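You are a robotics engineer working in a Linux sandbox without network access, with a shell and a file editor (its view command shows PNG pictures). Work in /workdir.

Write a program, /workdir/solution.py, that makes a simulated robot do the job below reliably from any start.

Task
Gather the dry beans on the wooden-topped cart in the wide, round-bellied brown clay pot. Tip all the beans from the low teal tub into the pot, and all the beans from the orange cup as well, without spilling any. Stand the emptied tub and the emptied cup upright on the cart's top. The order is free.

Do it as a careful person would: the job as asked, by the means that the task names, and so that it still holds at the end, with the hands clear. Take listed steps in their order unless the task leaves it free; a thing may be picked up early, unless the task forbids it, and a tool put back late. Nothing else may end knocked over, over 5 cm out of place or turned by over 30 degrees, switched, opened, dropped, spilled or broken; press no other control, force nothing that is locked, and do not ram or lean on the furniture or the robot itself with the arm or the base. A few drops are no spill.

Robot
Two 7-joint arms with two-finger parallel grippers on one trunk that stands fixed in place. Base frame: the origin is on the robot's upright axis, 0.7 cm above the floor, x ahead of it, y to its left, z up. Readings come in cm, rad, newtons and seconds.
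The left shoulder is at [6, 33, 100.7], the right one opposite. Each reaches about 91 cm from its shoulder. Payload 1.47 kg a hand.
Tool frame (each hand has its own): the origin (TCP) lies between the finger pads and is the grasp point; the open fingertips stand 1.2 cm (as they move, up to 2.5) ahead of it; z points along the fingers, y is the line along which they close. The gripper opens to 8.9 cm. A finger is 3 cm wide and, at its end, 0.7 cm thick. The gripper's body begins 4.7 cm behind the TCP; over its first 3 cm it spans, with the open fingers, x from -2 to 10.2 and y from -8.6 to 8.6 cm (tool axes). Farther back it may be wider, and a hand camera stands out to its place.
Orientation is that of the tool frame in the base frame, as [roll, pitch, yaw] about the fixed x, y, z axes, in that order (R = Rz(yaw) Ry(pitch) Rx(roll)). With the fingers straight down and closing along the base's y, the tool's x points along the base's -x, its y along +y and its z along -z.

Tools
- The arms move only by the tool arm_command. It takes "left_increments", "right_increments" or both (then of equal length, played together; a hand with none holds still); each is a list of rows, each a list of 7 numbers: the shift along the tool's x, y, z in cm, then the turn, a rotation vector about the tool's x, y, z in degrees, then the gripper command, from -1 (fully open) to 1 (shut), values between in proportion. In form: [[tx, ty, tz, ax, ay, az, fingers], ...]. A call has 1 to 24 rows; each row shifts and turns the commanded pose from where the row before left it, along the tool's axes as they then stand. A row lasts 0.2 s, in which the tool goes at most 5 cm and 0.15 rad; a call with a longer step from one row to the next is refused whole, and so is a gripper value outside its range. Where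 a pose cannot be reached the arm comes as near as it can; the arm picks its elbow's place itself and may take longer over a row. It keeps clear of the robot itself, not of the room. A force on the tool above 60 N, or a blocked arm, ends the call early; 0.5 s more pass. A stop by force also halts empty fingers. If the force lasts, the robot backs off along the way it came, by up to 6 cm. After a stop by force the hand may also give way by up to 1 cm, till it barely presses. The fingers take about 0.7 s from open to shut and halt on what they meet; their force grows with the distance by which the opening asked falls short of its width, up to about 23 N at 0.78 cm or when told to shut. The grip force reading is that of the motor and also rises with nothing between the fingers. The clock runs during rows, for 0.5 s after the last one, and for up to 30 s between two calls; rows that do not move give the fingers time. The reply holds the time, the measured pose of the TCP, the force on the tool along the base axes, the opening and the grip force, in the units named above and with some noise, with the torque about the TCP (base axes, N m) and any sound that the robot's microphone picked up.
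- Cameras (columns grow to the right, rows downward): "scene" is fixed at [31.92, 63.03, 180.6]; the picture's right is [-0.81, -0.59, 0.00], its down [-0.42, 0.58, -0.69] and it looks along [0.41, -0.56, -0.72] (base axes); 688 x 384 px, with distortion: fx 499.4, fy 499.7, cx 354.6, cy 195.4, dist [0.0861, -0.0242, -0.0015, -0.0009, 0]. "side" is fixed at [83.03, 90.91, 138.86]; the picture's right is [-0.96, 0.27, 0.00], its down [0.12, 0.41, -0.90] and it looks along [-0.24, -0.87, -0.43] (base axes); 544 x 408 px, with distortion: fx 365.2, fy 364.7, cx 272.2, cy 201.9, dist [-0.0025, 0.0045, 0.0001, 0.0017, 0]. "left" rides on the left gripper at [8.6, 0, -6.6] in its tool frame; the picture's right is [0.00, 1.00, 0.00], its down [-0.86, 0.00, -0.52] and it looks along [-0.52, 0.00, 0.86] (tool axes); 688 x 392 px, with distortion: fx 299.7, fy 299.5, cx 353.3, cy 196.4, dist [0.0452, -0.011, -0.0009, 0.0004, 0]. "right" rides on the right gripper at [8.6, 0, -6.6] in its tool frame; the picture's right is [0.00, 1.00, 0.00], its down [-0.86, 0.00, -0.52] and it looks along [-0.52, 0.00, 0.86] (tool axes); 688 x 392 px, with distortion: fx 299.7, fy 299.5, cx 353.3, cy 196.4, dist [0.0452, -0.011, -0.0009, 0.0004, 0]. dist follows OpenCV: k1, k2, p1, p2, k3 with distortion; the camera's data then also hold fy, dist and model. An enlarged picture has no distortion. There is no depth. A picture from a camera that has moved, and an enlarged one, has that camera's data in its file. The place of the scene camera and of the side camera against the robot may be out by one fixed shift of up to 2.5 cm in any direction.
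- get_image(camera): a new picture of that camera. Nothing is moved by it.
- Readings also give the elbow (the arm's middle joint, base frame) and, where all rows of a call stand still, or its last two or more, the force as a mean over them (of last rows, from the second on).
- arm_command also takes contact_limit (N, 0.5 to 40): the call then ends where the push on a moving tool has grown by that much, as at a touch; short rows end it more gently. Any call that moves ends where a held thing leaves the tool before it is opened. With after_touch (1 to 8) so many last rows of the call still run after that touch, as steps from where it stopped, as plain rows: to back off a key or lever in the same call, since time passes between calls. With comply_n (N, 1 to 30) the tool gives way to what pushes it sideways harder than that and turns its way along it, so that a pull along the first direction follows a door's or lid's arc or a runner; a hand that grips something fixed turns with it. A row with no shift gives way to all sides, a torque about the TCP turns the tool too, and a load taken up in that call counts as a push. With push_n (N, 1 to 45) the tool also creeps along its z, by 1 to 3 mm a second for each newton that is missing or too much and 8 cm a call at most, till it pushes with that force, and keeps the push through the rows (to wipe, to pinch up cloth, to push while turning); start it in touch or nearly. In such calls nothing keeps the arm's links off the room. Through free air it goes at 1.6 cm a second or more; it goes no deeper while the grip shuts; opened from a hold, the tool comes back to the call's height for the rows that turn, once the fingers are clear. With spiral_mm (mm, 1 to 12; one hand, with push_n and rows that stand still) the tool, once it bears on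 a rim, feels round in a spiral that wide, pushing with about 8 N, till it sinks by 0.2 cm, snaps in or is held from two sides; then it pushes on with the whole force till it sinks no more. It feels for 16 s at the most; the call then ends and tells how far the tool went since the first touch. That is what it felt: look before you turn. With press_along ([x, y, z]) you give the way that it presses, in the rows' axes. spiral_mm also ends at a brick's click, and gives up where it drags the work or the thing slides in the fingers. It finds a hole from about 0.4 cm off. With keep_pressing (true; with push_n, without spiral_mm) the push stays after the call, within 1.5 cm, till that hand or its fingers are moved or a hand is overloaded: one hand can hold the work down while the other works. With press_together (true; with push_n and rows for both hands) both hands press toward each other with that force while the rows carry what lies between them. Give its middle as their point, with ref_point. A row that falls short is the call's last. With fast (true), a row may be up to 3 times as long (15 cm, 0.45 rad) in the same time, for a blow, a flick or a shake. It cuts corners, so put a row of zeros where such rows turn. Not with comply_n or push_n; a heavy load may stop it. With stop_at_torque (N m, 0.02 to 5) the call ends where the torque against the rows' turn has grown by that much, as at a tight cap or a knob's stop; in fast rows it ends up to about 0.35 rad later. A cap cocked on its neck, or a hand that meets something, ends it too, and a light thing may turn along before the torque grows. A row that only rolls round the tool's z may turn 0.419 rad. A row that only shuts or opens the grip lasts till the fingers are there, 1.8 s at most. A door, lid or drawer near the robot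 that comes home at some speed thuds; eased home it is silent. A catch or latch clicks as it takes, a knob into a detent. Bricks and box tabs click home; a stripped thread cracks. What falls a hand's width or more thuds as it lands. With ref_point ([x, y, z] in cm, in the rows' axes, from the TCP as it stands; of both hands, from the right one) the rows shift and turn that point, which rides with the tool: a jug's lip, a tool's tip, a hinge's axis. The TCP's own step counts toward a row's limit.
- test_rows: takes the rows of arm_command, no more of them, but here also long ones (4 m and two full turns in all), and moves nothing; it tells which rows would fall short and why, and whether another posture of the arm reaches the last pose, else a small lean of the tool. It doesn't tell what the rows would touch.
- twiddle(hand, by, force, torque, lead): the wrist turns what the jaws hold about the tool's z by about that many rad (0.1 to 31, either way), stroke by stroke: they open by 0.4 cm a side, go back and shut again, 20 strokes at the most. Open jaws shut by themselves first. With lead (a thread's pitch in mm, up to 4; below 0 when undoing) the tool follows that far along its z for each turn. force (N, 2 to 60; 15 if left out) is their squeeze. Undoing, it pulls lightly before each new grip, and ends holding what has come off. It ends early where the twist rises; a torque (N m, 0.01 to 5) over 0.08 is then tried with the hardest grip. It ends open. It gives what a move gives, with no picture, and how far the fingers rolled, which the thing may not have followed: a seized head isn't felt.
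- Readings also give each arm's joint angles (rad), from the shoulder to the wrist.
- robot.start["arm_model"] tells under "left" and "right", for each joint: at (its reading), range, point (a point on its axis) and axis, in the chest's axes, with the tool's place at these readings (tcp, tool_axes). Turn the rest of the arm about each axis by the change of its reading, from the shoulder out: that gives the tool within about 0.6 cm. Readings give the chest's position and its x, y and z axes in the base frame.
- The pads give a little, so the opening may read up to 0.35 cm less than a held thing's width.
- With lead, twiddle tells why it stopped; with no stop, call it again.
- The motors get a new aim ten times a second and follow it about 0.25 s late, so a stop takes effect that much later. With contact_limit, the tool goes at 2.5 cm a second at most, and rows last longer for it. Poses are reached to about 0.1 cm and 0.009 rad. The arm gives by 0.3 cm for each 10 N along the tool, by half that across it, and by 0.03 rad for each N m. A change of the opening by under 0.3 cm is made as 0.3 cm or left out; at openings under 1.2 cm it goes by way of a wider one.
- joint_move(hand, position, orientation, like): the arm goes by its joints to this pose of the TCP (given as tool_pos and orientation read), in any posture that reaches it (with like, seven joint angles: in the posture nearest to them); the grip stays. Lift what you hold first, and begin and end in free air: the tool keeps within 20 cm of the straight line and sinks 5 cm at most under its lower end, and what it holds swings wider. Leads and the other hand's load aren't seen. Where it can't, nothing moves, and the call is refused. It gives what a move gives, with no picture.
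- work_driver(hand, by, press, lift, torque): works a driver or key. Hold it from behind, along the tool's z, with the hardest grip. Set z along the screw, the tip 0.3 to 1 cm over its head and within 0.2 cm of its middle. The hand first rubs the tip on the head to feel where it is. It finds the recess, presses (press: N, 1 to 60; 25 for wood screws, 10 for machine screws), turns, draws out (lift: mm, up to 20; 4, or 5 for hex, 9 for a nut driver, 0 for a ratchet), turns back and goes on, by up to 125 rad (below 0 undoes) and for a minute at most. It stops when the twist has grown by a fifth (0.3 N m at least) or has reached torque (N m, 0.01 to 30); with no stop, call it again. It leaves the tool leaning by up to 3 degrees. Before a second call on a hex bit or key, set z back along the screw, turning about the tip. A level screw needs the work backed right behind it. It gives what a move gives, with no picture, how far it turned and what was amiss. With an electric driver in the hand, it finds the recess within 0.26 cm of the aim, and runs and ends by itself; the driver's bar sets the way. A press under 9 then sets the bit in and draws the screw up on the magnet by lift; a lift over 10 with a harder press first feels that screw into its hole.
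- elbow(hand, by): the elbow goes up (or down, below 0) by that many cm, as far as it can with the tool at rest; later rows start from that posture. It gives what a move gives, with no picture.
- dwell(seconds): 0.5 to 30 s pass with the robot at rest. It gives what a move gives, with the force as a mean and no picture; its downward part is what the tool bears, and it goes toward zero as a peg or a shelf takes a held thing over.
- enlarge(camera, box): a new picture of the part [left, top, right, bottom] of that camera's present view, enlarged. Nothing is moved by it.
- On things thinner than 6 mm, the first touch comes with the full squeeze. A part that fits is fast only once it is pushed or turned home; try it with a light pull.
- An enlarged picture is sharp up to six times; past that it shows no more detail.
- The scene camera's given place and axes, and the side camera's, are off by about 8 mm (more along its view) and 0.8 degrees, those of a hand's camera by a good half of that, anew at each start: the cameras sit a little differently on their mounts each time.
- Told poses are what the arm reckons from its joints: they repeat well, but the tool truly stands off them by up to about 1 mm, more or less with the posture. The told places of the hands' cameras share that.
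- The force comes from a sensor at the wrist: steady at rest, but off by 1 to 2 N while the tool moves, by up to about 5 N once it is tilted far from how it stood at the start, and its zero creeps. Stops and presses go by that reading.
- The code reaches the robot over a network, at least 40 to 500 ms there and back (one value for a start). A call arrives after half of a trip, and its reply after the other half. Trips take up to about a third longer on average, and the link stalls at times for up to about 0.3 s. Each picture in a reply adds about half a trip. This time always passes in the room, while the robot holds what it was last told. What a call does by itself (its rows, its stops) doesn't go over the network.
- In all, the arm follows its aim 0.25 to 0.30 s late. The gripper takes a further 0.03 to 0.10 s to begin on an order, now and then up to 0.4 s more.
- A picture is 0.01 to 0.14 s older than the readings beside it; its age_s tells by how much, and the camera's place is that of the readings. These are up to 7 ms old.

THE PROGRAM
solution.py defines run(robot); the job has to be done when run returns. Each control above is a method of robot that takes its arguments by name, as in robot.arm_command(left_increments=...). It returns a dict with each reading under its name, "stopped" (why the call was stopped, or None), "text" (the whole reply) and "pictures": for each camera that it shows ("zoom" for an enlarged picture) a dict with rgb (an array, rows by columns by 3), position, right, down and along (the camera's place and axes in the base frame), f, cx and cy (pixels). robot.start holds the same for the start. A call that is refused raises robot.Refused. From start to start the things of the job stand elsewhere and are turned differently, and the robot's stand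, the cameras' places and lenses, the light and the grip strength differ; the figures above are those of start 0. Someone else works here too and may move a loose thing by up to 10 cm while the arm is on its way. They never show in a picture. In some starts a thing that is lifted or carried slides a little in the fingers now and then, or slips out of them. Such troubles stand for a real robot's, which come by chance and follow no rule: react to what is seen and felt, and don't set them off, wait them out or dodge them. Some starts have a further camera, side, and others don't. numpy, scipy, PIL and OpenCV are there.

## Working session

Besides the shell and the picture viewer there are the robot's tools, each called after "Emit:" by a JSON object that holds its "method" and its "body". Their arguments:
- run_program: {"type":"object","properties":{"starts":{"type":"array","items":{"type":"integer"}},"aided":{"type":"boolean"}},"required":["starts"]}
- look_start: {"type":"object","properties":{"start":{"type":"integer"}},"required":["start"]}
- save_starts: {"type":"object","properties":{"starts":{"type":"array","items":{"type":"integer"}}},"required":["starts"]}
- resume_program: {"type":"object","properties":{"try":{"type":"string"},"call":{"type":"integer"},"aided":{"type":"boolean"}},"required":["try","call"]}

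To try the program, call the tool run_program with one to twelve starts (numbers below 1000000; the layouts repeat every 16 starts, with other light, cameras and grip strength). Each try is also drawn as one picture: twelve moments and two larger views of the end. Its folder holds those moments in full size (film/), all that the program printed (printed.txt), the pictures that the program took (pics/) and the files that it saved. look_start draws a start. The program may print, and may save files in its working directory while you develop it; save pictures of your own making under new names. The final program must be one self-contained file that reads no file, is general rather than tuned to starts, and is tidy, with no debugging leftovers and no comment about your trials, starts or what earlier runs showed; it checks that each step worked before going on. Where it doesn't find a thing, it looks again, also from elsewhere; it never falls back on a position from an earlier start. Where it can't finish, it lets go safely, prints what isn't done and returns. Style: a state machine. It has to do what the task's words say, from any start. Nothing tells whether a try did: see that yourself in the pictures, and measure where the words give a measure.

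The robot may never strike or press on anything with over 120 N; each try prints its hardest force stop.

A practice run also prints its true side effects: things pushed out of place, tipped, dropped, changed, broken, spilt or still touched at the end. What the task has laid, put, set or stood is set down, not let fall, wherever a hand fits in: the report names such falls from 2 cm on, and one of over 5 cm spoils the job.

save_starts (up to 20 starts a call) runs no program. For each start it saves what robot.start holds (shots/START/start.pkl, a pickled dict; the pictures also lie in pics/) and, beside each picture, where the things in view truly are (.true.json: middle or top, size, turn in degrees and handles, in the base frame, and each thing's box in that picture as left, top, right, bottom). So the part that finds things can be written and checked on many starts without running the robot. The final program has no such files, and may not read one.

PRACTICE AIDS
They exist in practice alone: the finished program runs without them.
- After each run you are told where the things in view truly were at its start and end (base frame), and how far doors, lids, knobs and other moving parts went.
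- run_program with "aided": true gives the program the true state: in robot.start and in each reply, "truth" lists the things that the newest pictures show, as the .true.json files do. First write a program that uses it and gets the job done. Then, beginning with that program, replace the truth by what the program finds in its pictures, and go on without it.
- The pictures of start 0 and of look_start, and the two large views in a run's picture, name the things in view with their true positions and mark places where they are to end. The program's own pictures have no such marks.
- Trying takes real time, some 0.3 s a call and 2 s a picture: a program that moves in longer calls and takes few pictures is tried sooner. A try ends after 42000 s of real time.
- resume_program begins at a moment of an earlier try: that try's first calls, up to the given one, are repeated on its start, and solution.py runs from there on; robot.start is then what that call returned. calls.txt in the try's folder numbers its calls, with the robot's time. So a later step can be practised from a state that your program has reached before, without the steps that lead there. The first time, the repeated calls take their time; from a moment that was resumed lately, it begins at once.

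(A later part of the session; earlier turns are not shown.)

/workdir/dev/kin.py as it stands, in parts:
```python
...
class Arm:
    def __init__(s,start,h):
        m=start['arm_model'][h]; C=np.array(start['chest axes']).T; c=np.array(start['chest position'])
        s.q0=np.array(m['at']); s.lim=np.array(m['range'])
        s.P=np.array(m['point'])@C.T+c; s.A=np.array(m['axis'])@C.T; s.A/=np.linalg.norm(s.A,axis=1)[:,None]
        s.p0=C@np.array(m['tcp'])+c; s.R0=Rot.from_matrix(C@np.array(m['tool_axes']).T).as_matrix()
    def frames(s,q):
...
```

View /workdir/pics/a.png

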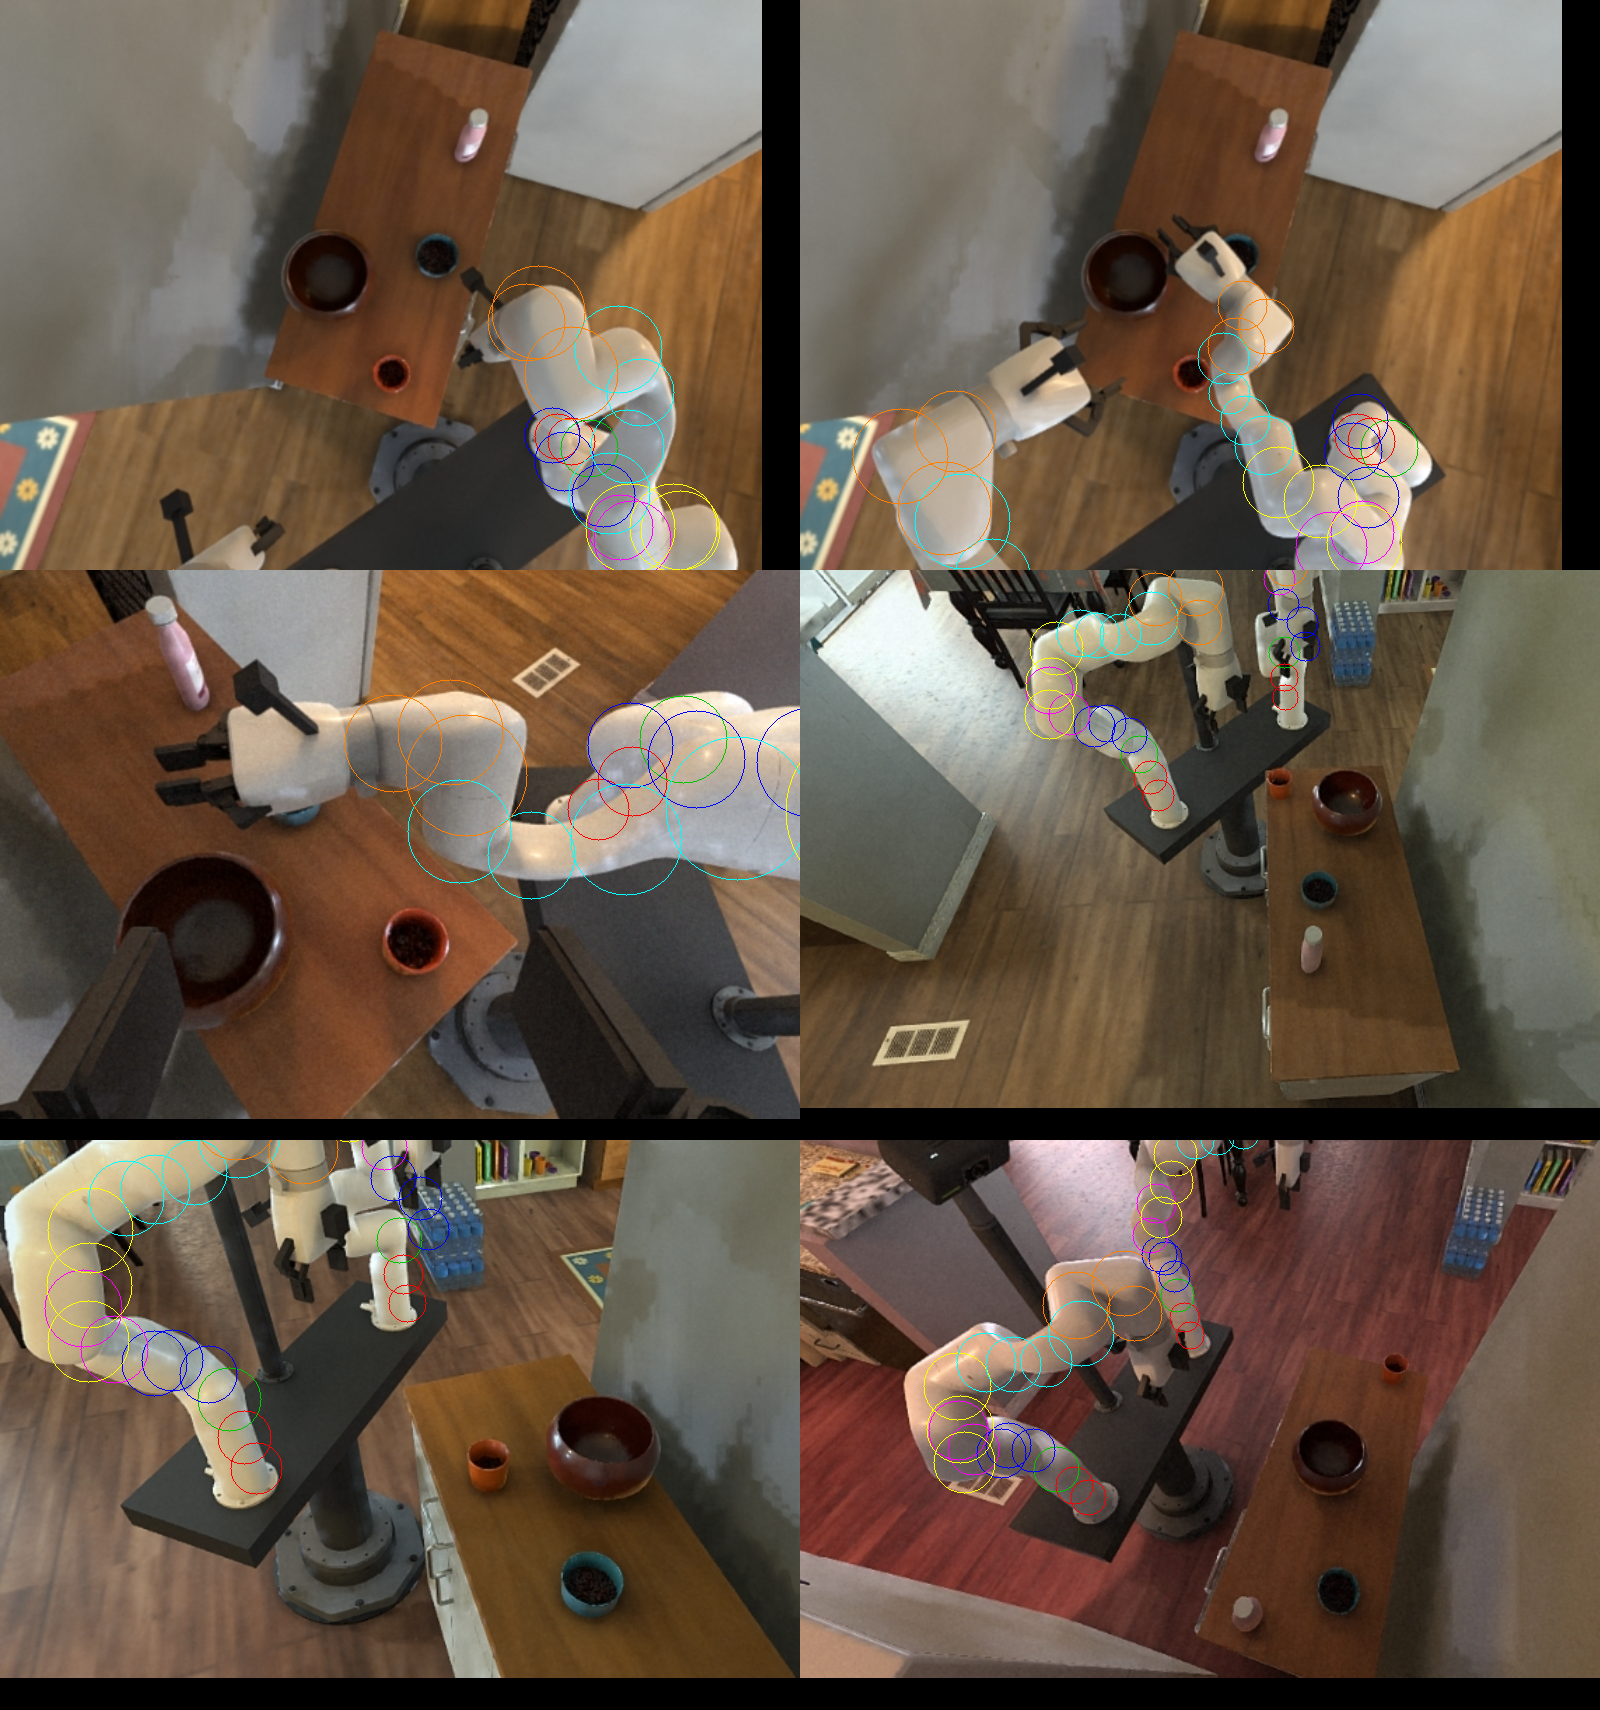

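```bash
cd /workdir/dev && cat > p0_head.py <<'EOF'
"""Tips the beans from the teal tub and the orange cup into the clay pot.

Each vessel is pinched by its wall, carried level, tipped about its lip over the
pot's mouth and stood back on the cart. Lengths are in cm and angles in rad;
poses are 4x4 matrices in the base frame.
"""
import itertools
from dataclasses import dataclass, field, replace

import cv2
import numpy as np
from scipy.optimize import least_squares
from scipy.spatial.transform import Rotation

HANDS = ("left", "right")
DEG = np.pi / 180


@dataclass(frozen=True)
class Shape:
    """A round thing: its outline as (radius, height) pairs from the foot up."""
    outline: tuple
    wall: float
    berth: float  # how far the arms and their load keep away from it

    @property
    def rim(self):
        return self.outline[-1][0]

    @property
    def height(self):
        return self.outline[-1][1]

    @property
    def radius(self):
        return max(r for r, _ in self.outline)


SHAPES = {
    "pot": Shape(((5.6, 0.0), (8.6, 3.2), (10.0, 5.8), (10.25, 9.2), (8.75, 13.0)), 0.45, 1.0),
    "tub": Shape(((4.65, 0.0), (4.88, 4.22)), 0.15, 1.5),
    "cup": Shape(((3.5, 0.0), (3.95, 7.05)), 0.3, 1.5),
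    "bottle": Shape(((2.8, 0.0), (2.8, 12.5), (1.5, 15.5), (1.7, 18.0)), 0.0, 3.0),
}
VESSELS = ("tub", "cup")

# The cart's frame: origin in the middle of its top, x along it, y towards the wall.
CART_HALF = np.array([46.5, 20.5])
CART = ((-47.0, -21.5, -100.0), (47.0, 21.5, 0.0))
CART_FRONT = ((-47.0, -45.0, -100.0), (47.0, 0.0, -4.0))  # doors and drawers may stand open
WALL = ((-57.0, 30.0, -100.0), (200.0, 80.0, 200.0))
FRIDGE = ((53.0, -120.0, -100.0), (150.0, -19.0, 200.0))
TRUNK_PLATE = ((-12.0, -46.0, 0.0), (17.0, 46.0, 75.0))
TRUNK_MAST = ((-12.0, -4.0, 0.0), (0.0, 4.0, 150.0))
TRUNK_HEAD = ((-16.0, -12.0, 145.0), (10.0, 12.0, 200.0))

# Balls that cover the arm with all joints at zero: link, place from the shoulder, radius.
ARM_BALLS = np.array([
    (1, 0, -1, -1, 6.5), (2, 0, 8.5, 0, 6.2), (2, 0, 7, 8, 6), (2, 0, 1, 14, 6),
    (3, 0, 0, 21, 5.7), (3, 5.3, -1, 29.3, 6), (4, 5.3, -8, 29.3, 6.3), (4, 0, -6.5, 35, 6.3),
    (4, -2.5, -1, 40, 6), (5, -2.5, 0, 46, 5), (5, -2.5, -4, 51, 4.5), (5, -2.5, -7.5, 57, 4),
    (5, -2.5, -6.5, 63.5, 5), (6, -2.5, -0.5, 63.5, 5.3), (6, -10.1, 0, 62, 5.3),
    (6, -9.5, 0, 68, 4.8)])
# Balls that cover the half shut gripper and its camera: place in the tool frame, radius.
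HAND_BALLS = np.array(
    [(x, y, z, 0.9) for x in (-0.8, 0.8) for y in (-2.2, 2.2) for z in (1.7, -0.6)]
    + [(0, y * s, z, r) for s in (-1, 1)
       for y, z, r in ((3, -2.6, 1.6), (5.6, -4.8, 1.7), (2.2, -7.2, 3.8), (1.6, -12, 4.2))]
    + [(0, 0, -16.5, 4.4), (0, -4, -16.8, 1.8), (-4, 0, -10.2, 3), (9.2, 0, -8.2, 2.2),
       (5.8, 0, -11, 1.5)])
HAND_TIP = 2.5  # shut fingertips ahead of the TCP
FINGER_WIDTH = 3.0
FULL_OPENING = 8.9


# ---------------------------------------------------------------- poses

def shift(x, y, z):
    x, y, z = np.broadcast_arrays(x, y, z)
    pose = np.tile(np.eye(4), x.shape + (1, 1))
    pose[..., :3, 3] = np.stack([x, y, z], -1)
    return pose


def turn(axis, angle):
    angle = np.asarray(angle, float)
    i, j = {"x": (1, 2), "y": (2, 0), "z": (0, 1)}[axis]
    pose = np.tile(np.eye(4), angle.shape + (1, 1))
    pose[..., i, i] = pose[..., j, j] = np.cos(angle)
    pose[..., j, i], pose[..., i, j] = np.sin(angle), -np.sin(angle)
    return pose


def make_pose(rotation, position):
    pose = shift(*np.moveaxis(np.asarray(position, float), -1, 0))
    pose[..., :3, :3] = rotation
    return pose


def apply(pose, points):
    """Points (n, 3) carried by one pose or by a stack of poses."""
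    return points @ np.swapaxes(pose[..., :3, :3], -1, -2) + pose[..., None, :3, 3]


def turn_between(a, b):
    """The rotation vector, in base axes, that takes pose a's attitude to b's."""
    return Rotation.from_matrix(b[..., :3, :3] @ np.swapaxes(a[..., :3, :3], -1, -2)).as_rotvec()


def blend(a, b, part):
    rotation = Rotation.from_rotvec(turn_between(a, b) * part).as_matrix() @ a[..., :3, :3]
    return make_pose(rotation, a[..., :3, 3] + part * (b[..., :3, 3] - a[..., :3, 3]))


def line(a, b, step=4.0, swing=10 * DEG):
    """Poses from just after a up to b, no more than step and swing apart."""
    far = np.linalg.norm(b[..., :3, 3] - a[..., :3, 3], axis=-1).max()
    wide = np.linalg.norm(turn_between(a, b), axis=-1).max()
    count = int(max(1, np.ceil(far / step - 1e-6), np.ceil(wide / swing - 1e-6)))
    return [blend(a, b, k / count) for k in range(1, count + 1)]


def raised(pose, by):
    return shift(0, 0, by) @ pose


def lean(pose):
    """How far the pose's z axis is from upright."""
    return np.arccos(np.clip(pose[2, 2], -1, 1))


def circle(radius, z, count):
    angle = np.arange(count) * 2 * np.pi / count
    return np.stack([radius * np.cos(angle), radius * np.sin(angle), np.full(count, z)], -1)


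def box_distance(points, box):
    low, high = np.array(box)
    out = np.maximum(low - points, points - high)
    return np.linalg.norm(np.maximum(out, 0), axis=-1) + np.minimum(out.max(-1), 0)

EOF
cat > p2_plan.py <<'EOF'

# ---------------------------------------------------------------- arms and free space

class Arm:
    """Kinematics of one arm, for many postures (n, 7) at a time."""

    def __init__(self, start, hand):
        model = start["arm_model"][hand]
        chest = make_pose(np.array(start["chest axes"]).T, start["chest position"])
        self.hand = hand
        self.limits = np.array(model["range"])
        self.at = np.array(model["at"])
        self.points = apply(chest, np.array(model["point"]))
        axes = np.array(model["axis"]) @ chest[:3, :3].T
        self.axes = axes / np.linalg.norm(axes, axis=1, keepdims=True)
        self.cross = np.array([np.cross(np.eye(3), axis) for axis in self.axes])
        tool_axes = Rotation.from_matrix(np.array(model["tool_axes"]).T).as_matrix()
        self.tcp = chest @ make_pose(tool_axes, model["tcp"])
        self.shoulder = self.points[0]
        straight = np.linalg.inv(self.links(np.zeros((1, 7)))[0])
        self.ball_link = ARM_BALLS[:, 0].astype(int) - 1
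        self.ball_place = apply(straight[self.ball_link], (self.shoulder + ARM_BALLS[:, 1:4])[:, None])
        self.sense = np.sign((straight[:, :3, :3].swapaxes(1, 2) @ self.axes[..., None]).sum((1, 2)))

    def links(self, q):
        """Each link's move from where it is at the model's readings, (n, 7, 4, 4)."""
        angle = (q - self.at)[..., None, None]
        rotation = np.eye(3) + np.sin(angle) * self.cross + (1 - np.cos(angle)) * (self.cross @ self.cross)
        moves = make_pose(rotation, self.points - (rotation @ self.points[..., None])[..., 0])
        for k in range(1, 7):
            moves[:, k] = moves[:, k - 1] @ moves[:, k]
        return moves

    def tool(self, q):
        return self.links(q)[:, 6] @ self.tcp

    def balls(self, q):
        links = self.links(q)
        return np.concatenate([apply(links[:, self.ball_link], self.ball_place)[:, :, 0],
                               apply(links[:, 6] @ self.tcp, HAND_BALLS[:, :3])], 1)

    def reach(self, q, goal, rounds=3):
        """The least change of the joints that gets the tool to goal, and the error left."""
        for k in range(rounds + 1):
            links = self.links(q)
            tool = links[:, 6] @ self.tcp
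            error = np.concatenate([(goal[..., :3, 3] - tool[:, :3, 3]) / 30, turn_between(tool, goal)], 1)
            if k == rounds:
                return q, 30 * np.linalg.norm(error, axis=1)
            axes = (links[..., :3, :3] @ self.axes[..., None])[..., 0]
            points = apply(links, self.points[:, None])[:, :, 0]
            rates = np.concatenate([np.cross(axes, tool[:, None, :3, 3] - points) / 30, axes], 2)
            change = (rates @ np.linalg.solve(rates.swapaxes(1, 2) @ rates + 1e-4 * np.eye(6),
                                              error[..., None]))[..., 0]
            q = q + change / np.maximum(1, np.abs(change).max(1, keepdims=True) / 0.5)

    def postures(self, goals, swivel):
        """Elbow-up postures at the goal poses, the elbow swung aside by about swivel."""
        wrist = goals[:, :3, 3] - 24 * goals[:, :3, 2] - self.shoulder
        q = np.tile([0.0, 0.3, 0.0, 1.5, 0.0, 0.9, 0.0], (len(goals), 1))
        q[:, 0] = np.arctan2(wrist[:, 1], wrist[:, 0]) - swivel
        q[:, 2] = swivel
        q = q * self.sense
        first = self.tool(q)
        for part in np.linspace(0.1, 1, 10):
            q, _ = self.reach(q, blend(first, goals, part), 1)
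        q, error = self.reach(q, goals, 5)
        q[:, ::2] = (q[:, ::2] + np.pi) % (2 * np.pi) - np.pi
        return q, error

    def ease(self, q):
        """Room left to the joint stops and to the stretched arm, in cm-like units."""
        stops = np.minimum(q - self.limits[:, 0], self.limits[:, 1] - q).min(1)
        return np.minimum(10 * (stops - 0.15), 8 * (q[:, 3] - 0.6))


BALL_RADII = np.concatenate([ARM_BALLS[:, 4], HAND_BALLS[:, 3]])


@dataclass
class Scene:
    """The cart's pose and the foot of each thing that stands on it."""
    cart: np.ndarray
    feet: dict = field(default_factory=dict)

    @property
    def top(self):
        return self.cart[2, 3]

    def without(self, name):
        return Scene(self.cart, {n: foot for n, foot in self.feet.items() if n != name})

    def inset(self, points):
        """How far inside the top's edges the points are."""
        return (CART_HALF - np.abs(apply(np.linalg.inv(self.cart), points)[..., :2])).min(-1)

    def room(self, points, top_counts=True):
        """Distance from the points to the furniture and the things, less their berths."""
        local = apply(np.linalg.inv(self.cart), points)
        gaps = [box_distance(local, WALL) - 3, box_distance(local, FRIDGE) - 3]
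        if top_counts:
            gaps += [box_distance(local, CART) + 2 * np.clip(local[..., 2], 0, 3) - 4,
                     box_distance(local, CART_FRONT) - 2]
        for name, foot in self.feet.items():
            shape = SHAPES[name]
            aside = np.linalg.norm(points[..., :2] - foot[:2], axis=-1) - shape.radius
            above = points[..., 2] - foot[2] - shape.height
            gap = np.hypot(np.maximum(aside, 0), np.maximum(above, 0))
            gaps.append(gap + np.minimum(np.maximum(aside, above), 0) - shape.berth)
        return np.min(gaps, 0)


def skin(name):
    """Points on a vessel's wall, in its own frame."""
    (foot, _), (rim, height) = SHAPES[name].outline
    return np.concatenate([circle(foot + part * (rim - foot), part * height, 12) for part in (0, 0.5, 1)])


class Space:
    """Rates one arm's postures and paths by their slack: at least 0 is safe, more is better."""
    AMPLE = 4.0

    def __init__(self, arm, scene, other_balls):
        self.arm, self.scene, self.other = arm, scene, other_balls

    def slack(self, q, load=None):
        """load: points of a held vessel in the tool frame, (n, k, 3)."""
        balls = self.arm.balls(q)
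        slack = np.minimum(self.arm.ease(q), (self.scene.room(balls) - BALL_RADII).min(1))
        trunk = np.min([box_distance(balls[:, 4:], box) for box in (TRUNK_PLATE, TRUNK_MAST, TRUNK_HEAD)], 0)
        slack = np.minimum(slack, (trunk - BALL_RADII[4:] - 2).min(1))
        large = BALL_RADII > 2
        own = balls[:, large]
        slack = np.minimum(slack, ball_gap(own, BALL_RADII[large], self.other[large], BALL_RADII[large]) - 4)
        slack = np.minimum(slack, ball_gap(own[:, 11:], BALL_RADII[large][11:], own[:, :5], BALL_RADII[:5]) - 2)
        if load is not None:
            points = apply(self.arm.tool(q), load)
            slack = np.minimum(slack, self.scene.room(points, False).min(1))
            slack = np.minimum(slack, ball_gap(points[:, ::3], 0, self.other[large], BALL_RADII[large]) - 4)
        return np.minimum(slack, self.AMPLE)

    def follow(self, q, path, load=None):
        """Plays tool paths (a list of (n, 4, 4)) as the robot does: last postures, least slack."""
        q, slack = q.copy(), np.full(len(q), self.AMPLE)
        for goals in path:
            live = np.flatnonzero(slack >= 0)
            if not len(live):
                break
            new, error = self.arm.reach(q[live], np.broadcast_to(goals, (len(q), 4, 4))[live])
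            pace = 12 * (0.7 - np.abs(new - q[live]).max(1))
            here = self.slack(new, None if load is None else load[live])
            slack[live] = np.where(error < 0.2, np.min([slack[live], pace, here], 0), -9)
            q[live] = new
        return q, slack

    def swing(self, a, b):
        """The least slack on the straight way by the joints from posture a to b."""
        count = int(np.abs(b - a).max() / 0.06) + 2
        return self.slack(np.linspace(a, b, count)[1:]).min()


def ball_gap(a, a_radii, b, b_radii):
    """The least gap between two sets of balls, for each of a stack of sets."""
    square = (a * a).sum(-1)[..., None] + (b * b).sum(-1)[..., None, :] - 2 * a @ np.swapaxes(b, -1, -2)
    return (np.sqrt(np.maximum(square, 0)) - np.reshape(a_radii, (-1, 1)) - b_radii).min((-1, -2))


# ---------------------------------------------------------------- grips and pours

PINCH_DEPTH = 2.2  # the fingers' lowest corner under the rim
HOVER = 9.0  # the hand's height over its grip before it goes down
FULL_TILT = 130 * DEG
LIP_BACK = 2.0  # the lip stays this far short of the pot's middle
LIP_CLEAR = 2.5  # what the vessel and the hand keep over the pot's rim


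def tool_attitude(heading, pitch):
    """Fingers pointing along heading and down by pitch, the camera on top."""
    return turn("z", heading) @ turn("y", np.pi / 2 + pitch) @ turn("z", np.pi)


def pinch(name, pitch, side):
    """The tool's pose in the vessel's frame when it pinches the wall on that side (1 is left)."""
    shape = SHAPES[name]
    sin, cos = np.sin(pitch), np.cos(pitch)
    depth = min(PINCH_DEPTH, 4.3 * sin * cos) if pitch < 45 * DEG else PINCH_DEPTH
    rear = -depth * cos / sin
    front = min(depth * sin / cos, FINGER_WIDTH / sin + rear)
    inner = np.sqrt((shape.rim - shape.wall) ** 2 - ((front - rear) / 2) ** 2)
    corner = shift(-(front + rear) / 2, side * (shape.rim + inner) / 2, shape.height - depth)
    taper = np.arctan((shape.rim - shape.outline[0][0]) / shape.height)
    return corner @ turn("x", -side * taper) @ tool_attitude(0, pitch) @ shift(FINGER_WIDTH / 2, 0, -HAND_TIP)


def pour_path(name, grip, pot, heading, lip, veer, tilts):
    """Tool poses that tip the vessel about its lip over the pot's mouth, a list of (n, 4, 4).

    grip is the tool's pose in the vessel's frame, lip the lip's bearing in that frame,
    heading the vessel's at the outset and veer how far it turns for each rad of tilt.
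    """
    shape, mouth = SHAPES[name], SHAPES["pot"]
    points = np.concatenate([apply(grip, HAND_BALLS[:, :3]), np.tile(skin(name), (len(grip), 1, 1))], 1)
    radii = np.concatenate([HAND_BALLS[:, 3], np.zeros(len(skin(name)))])
    path, heights = [], []
    for tilt in tilts:
        vessel = (turn("z", heading + lip + veer * tilt) @ shift(-LIP_BACK, 0, 0) @ turn("y", tilt)
                  @ shift(-shape.rim, 0, -shape.height) @ turn("z", -lip))
        placed = apply(vessel, points)
        aside = np.maximum(np.linalg.norm(placed[..., :2], axis=-1) - mouth.radius, 0)
        keep = radii + LIP_CLEAR
        need = np.where(aside < keep, np.sqrt(np.maximum(keep ** 2 - aside ** 2, 0)), keep - aside)
        heights.append((need - placed[..., 2]).max(1))
        path.append(vessel @ grip)
    heights = np.array(heights)
    path = [shift(pot[0], pot[1], pot[2] + mouth.height + h) @ pose for pose, h in zip(path, heights)]
    return path, heights[np.asarray(tilts) > 50 * DEG].max(0, initial=LIP_CLEAR)


def carry_path(grip, a, b, count=None):
    """Tool poses that carry the vessel from tool pose a to b along a straight line."""
    hold = np.linalg.inv(grip)
    return [pose @ grip for pose in line(a @ hold, b @ hold, 5.0, 12 * DEG)]


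def carry_height(scene):
    """The height of a carried vessel's foot."""
    return scene.top + SHAPES["pot"].height + LIP_CLEAR


@dataclass
class Pour:
    heading: float
    lip: float
    veer: float


def rate_pours(space, name, q, grip, keep):
    """Tries the ways to pour from lifted postures q with grips; gives the best as (score, index, Pour)."""
    pot = space.scene.feet["pot"]
    tool = space.arm.tool(q)
    vessel = tool @ np.linalg.inv(grip)
    now = np.arctan2(vessel[:, 1, 0], vessel[:, 0, 0])
    outward = np.arctan2(*(pot - space.arm.shoulder)[1::-1])
    index, offset, ahead, veer = np.array(list(itertools.product(
        range(len(q)), np.arange(-90, 91, 15) * DEG, np.arange(0, 61, 20) * DEG, (0, 0.35, 0.7)))).T
    index = index.astype(int)
    side = np.sign(grip[index, 1, 3])
    heading, lip, veer = outward + offset, -side * (np.pi / 2 - ahead), side * veer * -1
    coarse, drop = pour_path(name, grip[index], pot, heading, lip, veer, np.linspace(0, FULL_TILT, 4))
    wrists = np.array([pose[:, :3, 3] - 25.5 * pose[:, :3, 2] for pose in coarse])
    span = np.linalg.norm(wrists - space.arm.shoulder, axis=-1).max(0)
    free = np.min([(space.scene.room(apply(pose, HAND_BALLS[-7:, :3])) - HAND_BALLS[-7:, 3]).min(1)
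                   for pose in coarse] + [space.scene.room(wrists[:, :, None]).min((0, 2)) - 6], 0)
    swing = np.abs((heading - now[index] + np.pi) % (2 * np.pi) - np.pi)
    merit = -0.35 * (drop - LIP_CLEAR) - 0.4 * swing - 0.3 * np.abs(veer)
    guess = merit + np.minimum(free, 3) - 0.25 * np.maximum(span - 58, 0)
    fit = np.flatnonzero((span < 67) & (free > 0) & (drop < 9) & (swing < 150 * DEG))
    order = fit[np.argsort(-(guess + np.random.default_rng(0).uniform(0, 2, len(guess)))[fit])][:keep]
    if not len(order):
        return []
    index, heading, lip, veer, merit = (v[order] for v in (index, heading, lip, veer, merit))
    tipping, _ = pour_path(name, grip[index], pot, heading, lip, veer, np.linspace(0, FULL_TILT, 12))
    load = apply(np.linalg.inv(grip[index]), skin(name))
    _, slack = space.follow(q[index], carry_path(grip[index], tool[index], tipping[0]) + tipping[1:], load)
    return [(slack[k], merit[k], index[k], Pour(heading[k], lip[k], veer[k])) for k in np.flatnonzero(slack >= 0)]


@dataclass
class Grip:
    """A way to take a vessel: tool pose in its frame, its heading, and the posture that hovers."""
    hand: str
    pose: np.ndarray
    heading: float
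    hover: np.ndarray
    lifted: np.ndarray
    slack: float
    merit: float


def rate_grips(space, name, foot, keep=70):
    """The better ways for this arm to take the vessel and lift it."""
    outward = np.arctan2(*(foot - space.arm.shoulder)[1::-1])
    heading, pitch, side, swivel = np.array(list(itertools.product(
        outward + np.arange(-120, 121, 15) * DEG, np.array([30, 37, 45, 55, 65]) * DEG, (-1, 1), (-0.7, 0, 0.7)))).T
    grip = np.array([pinch(name, p, s) for p, s in zip(pitch, side)])
    down = shift(*foot) @ turn("z", heading) @ grip
    hover, error = space.arm.postures(raised(down, HOVER), swivel)
    slack = np.where(error < 0.1, space.slack(hover), -9)
    live = np.flatnonzero(slack >= 0)
    if not len(live):
        return []
    heading, pitch, swivel, grip, down, hover, slack = (
        v[live] for v in (heading, pitch, swivel, grip, down, hover, slack))
    low, slack_down = space.follow(hover, line(raised(down, HOVER), down))
    up = raised(down, carry_height(space.scene) - foot[2])
    lifted, slack_up = space.follow(low, line(down, up))
    slack = np.min([slack, slack_down, slack_up], 0)
    merit = -3.5 * np.abs(pitch - 53 * DEG) - 0.3 * np.abs(swivel) - 0.3 * np.abs(heading - outward)
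    order = [k for k in np.argsort(-(slack + merit)) if slack[k] >= 0][:keep]
    return [Grip(space.arm.hand, grip[k], heading[k], hover[k], lifted[k], slack[k], merit[k]) for k in order]


def plan_job(space, name, foot):
    """The best grip from which this arm can pour, as (score, Grip, Pour), or None."""
    grips = rate_grips(space, name, foot)
    if not grips:
        return None
    pours = rate_pours(space, name, np.array([g.lifted for g in grips]), np.array([g.pose for g in grips]), 1200)
    return max(((worth(slack) + worth(grips[k].slack) + merit + grips[k].merit, grips[k], pour)
                for slack, merit, k, pour in pours), key=lambda plan: plan[0], default=None)


def worth(slack):
    return 2.5 * np.sqrt(max(slack, 0))

EOF
cat > build.py <<'EOF'
import sys
parts=sys.argv[2:]
open(sys.argv[1],'w').write(''.join(open('/workdir/dev/'+p+'.py').read() for p in parts).rstrip('\n')+'\n')
EOF
cat >> common.py <<'EOF'
CARTS={0:([76.0,-1.0],-86.5),11:([76.0,-17.0],-47)}
def true_scene(S,i,T=None):
    if T is None: s,T=load(i)
    t=T.get('white cart top')
    if t is None:
        return None
    cart=S.shift(*t['top'])@S.turn('z',np.radians(t['yaw']))
    feet={}
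    for n,k in (('pot','clay pot'),('tub','small tub'),('cup','bean cup'),('bottle','baby lotion bottle')):
        if k in T: feet[n]=np.array([*T[k]['centre'][:2],T[k]['foot_top_z'][0]])
    return S.Scene(cart,feet)
EOF
python3 build.py sol.py p0_head p2_plan
cat > t5.py <<'EOF'
from common import *; import sol as S, time
np.set_printoptions(precision=2,suppress=True,linewidth=200)
for i in range(16):
    s,T=load(i); sc=true_scene(S,i)
    if sc is None: continue
    arms={h:S.Arm(s,h) for h in S.HANDS}
    for n in S.VESSELS:
        for h in S.HANDS:
            o='left' if h=='right' else 'right'; sg=1 if o=='left' else -1
            qo,e=arms[o].postures((S.shift(32,sg*38,125)@S.tool_attitude(0,1.4))[None],0.)
            sp=S.Space(arms[h],sc.without(n),arms[o].balls(qo)[0])
            t=time.time(); r=S.plan_job(sp,n,sc.feet[n])
            if r is None: print(i,n,h,'none',round(time.time()-t,1)); continue
            sc_,g,p=r
            print(i,n,h,'score %.1f slack %.1f'%(sc_,g.slack),'pitch',np.degrees(np.arcsin(-g.pose[2,2])).round(),'side',np.sign(g.pose[1,3]),'head',np.degrees(g.heading).round(),'pour',np.degrees([p.heading,p.lip]),p.veer,g.hover,round(time.time()-t,1))
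EOF
python3 t5.py
```

```text
1 tub left none 0.1
1 tub right score 7.4 slack 4.0 pitch 45.0 side 1.0 head 1.0 pour [  6.78 -70.  ] -0.0 [ 0.25  0.3  -0.19  1.95 -0.29  0.11  0.33] 1.9
1 cup left score 6.4 slack 4.0 pitch 55.0 side -1.0 head -26.0 pour [-23.41  70.  ] 0.35 [ 0.92 -0.14 -0.08  2.25 -0.57  0.54  0.79] 1.7
1 cup right score 6.5 slack 4.0 pitch 55.0 side 1.0 head 23.0 pour [ 21.78 -70.  ] -0.0 [ 0.86 -0.2  -0.05  2.31 -0.57  0.55  0.8 ] 1.8
2 tub left none 0.1
2 tub right score 7.0 slack 4.0 pitch 37.0 side -1.0 head 11.0 pour [12.85 70.  ] 0.35 [ 0.04  0.77  0.13  1.28  0.11  0.18 -0.17] 1.5
2 cup left score 6.2 slack 3.9 pitch 45.0 side 1.0 head -57.0 pour [-39.69 -70.  ] -0.0 [ 0.64 -0.45 -0.04  2.56  0.81  0.42 -1.02] 1.1
2 cup right score 6.2 slack 4.0 pitch 45.0 side 1.0 head 16.0 pour [ 12.85 -70.  ] -0.0 [ 1.11 -0.22 -0.07  2.31 -0.97  0.7   1.38] 0.8
3 tub left score 4.8 slack 1.8 pitch 37.0 side -1.0 head -50.0 pour [-21.15  70.  ] 0.35 [ 0.74  0.95 -0.13  0.96  0.62  0.36 -0.68] 0.3
3 tub right score 6.9 slack 4.0 pitch 37.0 side -1.0 head 12.0 pour [16.57 70.  ] 0.35 [-0.08  0.46  0.29  1.84  0.25 -0.06 -0.33] 0.8
3 cup left score 6.3 slack 4.0 pitch 55.0 side -1.0 head -5.0 pour [-6.15 70.  ] 0.35 [ 1.    0.19 -0.24  1.84 -0.57  0.74  1.01] 1.4
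3 cup right score 5.8 slack 4.0 pitch 45.0 side 1.0 head 17.0 pour [ 31.57 -90.  ] -0.0 [ 0.83 -0.   -0.18  2.16 -0.9   0.37  1.07] 0.7
4 tub left none 0.1
4 tub right score 7.3 slack 4.0 pitch 55.0 side -1.0 head -11.0 pour [-19.84  70.  ] 0.35 [-0.34  0.39  0.09  1.73  0.15  0.42 -0.19] 1.6
4 cup left score 5.0 slack 4.0 pitch 45.0 side -1.0 head -9.0 pour [-73.09  90.  ] 0.7 [-0.01  0.03  0.52  2.14 -0.95  0.37  1.12] 0.5
4 cup right score 6.5 slack 4.0 pitch 55.0 side -1.0 head 38.0 pour [25.16 70.  ] 0.0 [ 0.52  0.3   0.08  1.77  0.16  0.47 -0.17] 1.5
5 tub left none 0.1
5 tub right score 7.3 slack 4.0 pitch 45.0 side -1.0 head -5.0 pour [-0.4 70. ] 0.35 [-0.32  0.31  0.19  1.94  0.29  0.12 -0.33] 1.4
5 cup left score 5.1 slack 4.0 pitch 30.0 side 1.0 head -12.0 pour [-18.38 -90.  ] -0.35 [ 0.16  0.65  0.09  1.46  0.75 -0.02 -0.72] 0.5
5 cup right none 0.1
6 tub left score 6.2 slack 3.3 pitch 45.0 side -1.0 head -66.0 pour [-64.11  70.  ] 0.7 [ 0.83  0.8   0.15  1.15  0.08  0.42 -0.34] 0.7
6 tub right score 7.4 slack 4.0 pitch 55.0 side 1.0 head 1.0 pour [  6.79 -70.  ] -0.0 [ 0.14 -0.17 -0.02  2.39 -0.32  0.33  0.35] 1.6
6 cup left score 5.9 slack 4.0 pitch 45.0 side 1.0 head -64.0 pour [-19.11 -70.  ] -0.35 [ 0.66 -0.13  0.09  2.29  0.92  0.39 -1.1 ] 0.9
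6 cup right score 6.4 slack 4.0 pitch 55.0 side 1.0 head 5.0 pour [  6.79 -70.  ] -0.0 [ 0.87 -0.36 -0.02  2.4  -0.67  0.79  1.15] 1.7
7 tub left none 0.1
7 tub right score 7.0 slack 3.9 pitch 45.0 side -1.0 head -15.0 pour [14.51 70.  ] 0.35 [ 0.07  0.77 -0.16  1.22 -0.09  0.39  0.35] 0.8
7 cup left none 0.5
7 cup right score 6.1 slack 4.0 pitch 37.0 side -1.0 head 40.0 pour [29.51 70.  ] 0.0 [ 0.56  0.68  0.13  1.37  0.12  0.17 -0.16] 1.6
8 tub left none 0.1
8 tub right score 6.5 slack 4.0 pitch 30.0 side 1.0 head 14.0 pour [ 15.05 -70.  ] -0.0 [-0.18  0.89  0.34  1.18  0.13  0.08 -0.51] 1.5
8 cup left score 6.0 slack 4.0 pitch 37.0 side -1.0 head -19.0 pour [-10.45  70.  ] 0.0 [-0.08  0.68  0.25  1.35  0.16  0.22 -0.46] 1.5
8 cup right none 0.1
9 tub left none 0.1
9 tub right score 7.3 slack 4.0 pitch 45.0 side -1.0 head -4.0 pour [ 1.17 70.  ] 0.35 [-0.25  0.5   0.14  1.68  0.17  0.19 -0.22] 1.7
9 cup left score 5.5 slack 4.0 pitch 37.0 side -1.0 head -33.0 pour [-33.7  90. ] 0.0 [ 0.86  0.49  0.04  1.58 -1.07  0.35  1.18] 0.6
9 cup right score 6.5 slack 4.0 pitch 55.0 side 1.0 head 13.0 pour [  1.17 -70.  ] -0.0 [ 0.32 -0.25 -0.01  2.41 -0.28  0.39  0.29] 1.8
10 tub left none 0.1
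10 tub right score 6.8 slack 4.0 pitch 37.0 side 1.0 head -1.0 pour [ 10.86 -70.  ] -0.0 [ 0.49  0.39 -0.43  1.94  0.27 -0.07 -0.12] 1.1
10 cup left score 6.0 slack 4.0 pitch 37.0 side 1.0 head -8.0 pour [ -9.93 -70.  ] -0.35 [ 0.02  0.75  0.11  1.23  0.11  0.24 -0.14] 1.5
10 cup right none 0.1
12 tub left score 6.1 slack 3.3 pitch 30.0 side 1.0 head -32.0 pour [-30.23 -70.  ] -0.0 [ 0.97  0.96 -0.34  1.09 -0.11  0.09  0.5 ] 1.6
12 tub right score 3.5 slack 4.0 pitch 37.0 side -1.0 head -73.0 pour [19.33 90.  ] 0.35 [ 0.61  0.24 -0.29  1.9  -0.94  1.22  2.07] 0.5
12 cup left score 6.4 slack 4.0 pitch 55.0 side -1.0 head -12.0 pour [-0.23 70.  ] 0.0 [ 0.72 -0.03 -0.12  2.13 -0.54  0.55  0.76] 1.8
12 cup right none 0.5
13 tub left none 0.1
13 tub right score 7.1 slack 4.0 pitch 55.0 side 1.0 head -81.0 pour [-52.96 -70.  ] -0.0 [-0.48  0.28 -0.28  1.82 -0.56  0.66  1.05] 1.6
13 cup left none 0.1
13 cup right score 6.6 slack 4.0 pitch 55.0 side 1.0 head -18.0 pour [-22.96 -70.  ] -0.0 [-0.18 -0.01 -0.05  2.17 -0.25  0.39  0.26] 2.0
14 tub left score 4.2 slack 1.6 pitch 30.0 side -1.0 head -45.0 pour [-64.34  50.  ] 0.7 [ 1.03  1.07 -0.35  0.94  0.43  0.14 -0.17] 0.2
14 tub right score 7.4 slack 3.9 pitch 55.0 side 1.0 head 4.0 pour [ 15.4 -70. ] -0.0 [ 0.25  0.16 -0.09  2.04 -0.24  0.34  0.27] 1.9
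14 cup left score 6.5 slack 4.0 pitch 55.0 side 1.0 head -54.0 pour [-49.34 -70.  ] -0.35 [ 0.85 -0.31  0.    2.47  0.28  0.39 -0.29] 1.8
14 cup right score 6.2 slack 4.0 pitch 55.0 side 1.0 head -3.0 pour [ 15.4 -70. ] -0.0 [ 1.08 -0.39 -0.01  2.42 -0.7   1.    1.46] 1.9
```

```bash
cd /workdir/dev && cat > p3_body.py <<'EOF'

# ---------------------------------------------------------------- the robot

class Setback(Exception):
    """A step did not go as planned."""


class Body:
    """Moves the arms and keeps their newest readings."""

    def __init__(self, robot):
        self.robot = robot
        self.reading = dict(robot.start)
        self.arms = {hand: Arm(robot.start, hand) for hand in HANDS}
        self.fingers = dict.fromkeys(HANDS, FULL_OPENING)

    def tool(self, hand):
        attitude = Rotation.from_euler("xyz", self.reading[hand + "_orientation"])
        return make_pose(attitude.as_matrix(), self.reading[hand + "_tool_pos"])

    def joints(self, hand):
        return np.array(self.reading[hand + "_joint angles"])

    def opening(self, hand):
        return self.reading[hand + "_grip_width"]

    def space(self, hand, scene):
        other = other_hand(hand)
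        return Space(self.arms[hand], scene, self.arms[other].balls(self.joints(other)[None])[0])

    def picture(self, camera):
        return self.robot.get_image(camera=camera)["pictures"][camera]

    def rows(self, hand, start, path):
        grip = float(np.clip(1 - 2 * self.fingers[hand] / FULL_OPENING, -1, 1))
        rows = []
        for goal in path:
            for pose in line(start, goal, 4.5, 8 * DEG):
                step = np.linalg.inv(start) @ pose
                rows.append([*step[:3, 3].tolist(),
                             *Rotation.from_matrix(step[:3, :3]).as_rotvec(degrees=True).tolist(), grip])
                start = pose
        return rows

    def play(self, hand, path, **options):
        """Runs the tool through the poses; returns why it stopped early, or None."""
        rows = self.rows(hand, self.tool(hand), path)
        for k in range(0, len(rows), 24):
            reply = self.robot.arm_command(**{hand + "_increments": rows[k:k + 24]}, **options)
            self.reading.update(reply)
            if reply["stopped"]:
                return reply["stopped"]
        return None

    def move(self, hand, path, **options):
        stopped = self.play(hand, path, **options)
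        tool = self.tool(hand)
        if stopped:
            raise Setback(f"the {hand} arm stopped: {stopped}")
        if (np.linalg.norm(tool[:3, 3] - path[-1][:3, 3]) > 1.0
                or np.linalg.norm(turn_between(tool, path[-1])) > 5 * DEG):
            raise Setback(f"the {hand} arm fell short")

    def set_fingers(self, hand, opening):
        self.fingers[hand] = opening
        self.play(hand, [self.tool(hand)] * 2)

    def route(self, space, goal):
        """Postures that lead by the joints to goal, clear of everything, or None."""
        start = self.joints(space.arm.hand)
        least = min(0.0, space.slack(start[None])[0] - 0.3)
        best, best_slack = [goal], space.swing(start, goal)
        random = np.random.default_rng(0)
        for spread in np.linspace(0.15, 0.8, 150):
            if best_slack >= least + (2.0 if spread < 0.3 else 0.3):
                break
            via = start + random.uniform(0.2, 0.8, 7) * (goal - start) + random.normal(0, spread, 7)
            if space.slack(via[None])[0] > best_slack + 0.5:
                slack = min(space.swing(start, via), space.swing(via, goal))
                if slack > best_slack + 0.5:
                    best, best_slack = [via, goal], slack
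        return best if best_slack >= least else None

    def swing(self, space, goal):
        """Takes the empty hand to a posture by its joints."""
        hand = space.arm.hand
        route = self.route(space, goal)
        if route is None:
            raise Setback(f"no clear way for the {hand} arm")
        for posture in route:
            start = self.joints(hand)
            count = int(np.abs((posture - start) / [1, 1, 1, 1, 1.5, 1.5, 3]).max() / 0.8) + 1
            for q in np.linspace(start, posture, count + 1)[1:]:
                tool = space.arm.tool(q[None])[0]
                try:
                    reply = self.robot.joint_move(
                        hand=hand, position=tool[:3, 3].tolist(), like=q.tolist(),
                        orientation=Rotation.from_matrix(tool[:3, :3]).as_euler("xyz").tolist())
                except self.robot.Refused as refusal:
                    raise Setback(f"the {hand} arm refused a move: {refusal}") from refusal
                self.reading.update(reply)
                if reply["stopped"]:
                    raise Setback(f"the {hand} arm stopped: {reply['stopped']}")


def other_hand(hand):
    return HANDS[1 - HANDS.index(hand)]

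EOF
cat > x_phys.py <<'EOF'
import pickle
def run(robot):
    np.set_printoptions(precision=2,suppress=True,linewidth=200)
    LOG=[]
    B=Body(robot); T={t['name']:t for t in robot.start['truth']}
    t=T['white cart top']; cart=shift(*t['top'])@turn('z',np.radians(t['yaw']))
    N={'pot':'clay pot','tub':'small tub','cup':'bean cup','bottle':'baby lotion bottle'}
    sc=Scene(cart,{n:np.array([*T[k]['centre'][:2],T[k]['foot_top_z'][0]]) for n,k in N.items() if k in T})
    def snap(h,tag,n):
        r=robot.get_image(camera=h); tr=[t for t in r['truth'] if t['name']==N[n]]
        LOG.append((tag,h,n,dict(B.reading),r)); print(tag,B.reading['time'],'w',B.opening(h),B.reading[h+'_force'],B.reading[h+'_ft_torque'],B.joints(h),[(t['centre'],t['tilt']) for t in tr])
    try:
      for n in VESSELS:
        plans={}
        for h in HANDS:
            o=other_hand(h); sg=1 if o=='left' else -1
            qo,e=B.arms[o].postures((shift(34,sg*30,125)@tool_attitude(0,1.3))[None],0.)
            r=plan_job(Space(B.arms[h],sc.without(n),B.arms[o].balls(qo)[0]),n,sc.feet[n])
            if r: plans[h]=(r,qo[0])
        h=max(plans,key=lambda h:plans[h][0][0]); (score,g,p),qo=plans[h]
        print(n,h,score,'pitch',np.degrees(np.arcsin(-g.pose[2,2])).round(),p,g.hover)
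        B.swing(B.space(other_hand(h),sc),qo)
        B.set_fingers(h,3.4)
        B.swing(B.space(h,sc),g.hover); snap(h,'hover',n)
        down=shift(*sc.feet[n])@turn('z',g.heading)@g.pose
        B.move(h,[raised(down,3)]); print(B.play(h,[down],contact_limit=4)); snap(h,'down',n)
        B.set_fingers(h,0); snap(h,'shut',n)
        B.move(h,line(down,raised(down,3),1)); snap(h,'lift',n)
        up=raised(down,carry_height(sc)-sc.top); B.move(h,line(raised(down,3),up,2.5)); snap(h,'up',n); print('  planned',g.lifted)
        tilts=np.arange(0,131,5)*DEG
        path,_=pour_path(n,g.pose[None],sc.feet['pot'],np.array([p.heading]),np.array([p.lip]),np.array([p.veer]),tilts); path=[x[0] for x in path]
        carry=carry_path(g.pose,up,path[0])
        q=B.joints(h)[None]; sp=B.space(h,sc.without(n))
        q,s=sp.follow(q,carry); B.move(h,carry); snap(h,'over',n); print('  planned',q[0],s)
        for a,b in ((1,13),(13,17),(17,20),(20,22),(22,24),(24,27)):
            q,s=sp.follow(q,path[a:b]); B.move(h,path[a:b]); snap(h,'tilt%d'%((b-1)*5),n); print('  planned',q[0],s)
        B.move(h,path[::-1][1:]); snap(h,'back',n)
        B.move(h,carry[::-1][1:]+[up,raised(down,2)])
        print(B.play(h,line(raised(down,2),raised(down,-1),0.3),contact_limit=3), B.tool(h)[2,3]-down[2,3]); snap(h,'set',n)
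        B.set_fingers(h,3.4); B.move(h,[raised(down,HOVER)]); snap(h,'free',n)
    except Setback as e: print('SETBACK',e,B.reading['text'])
    pickle.dump(LOG,open('log.pkl','wb'))
EOF
python3 build.py ../solution.py p0_head p2_plan p3_body x_phys
```

```text
(no output)
```

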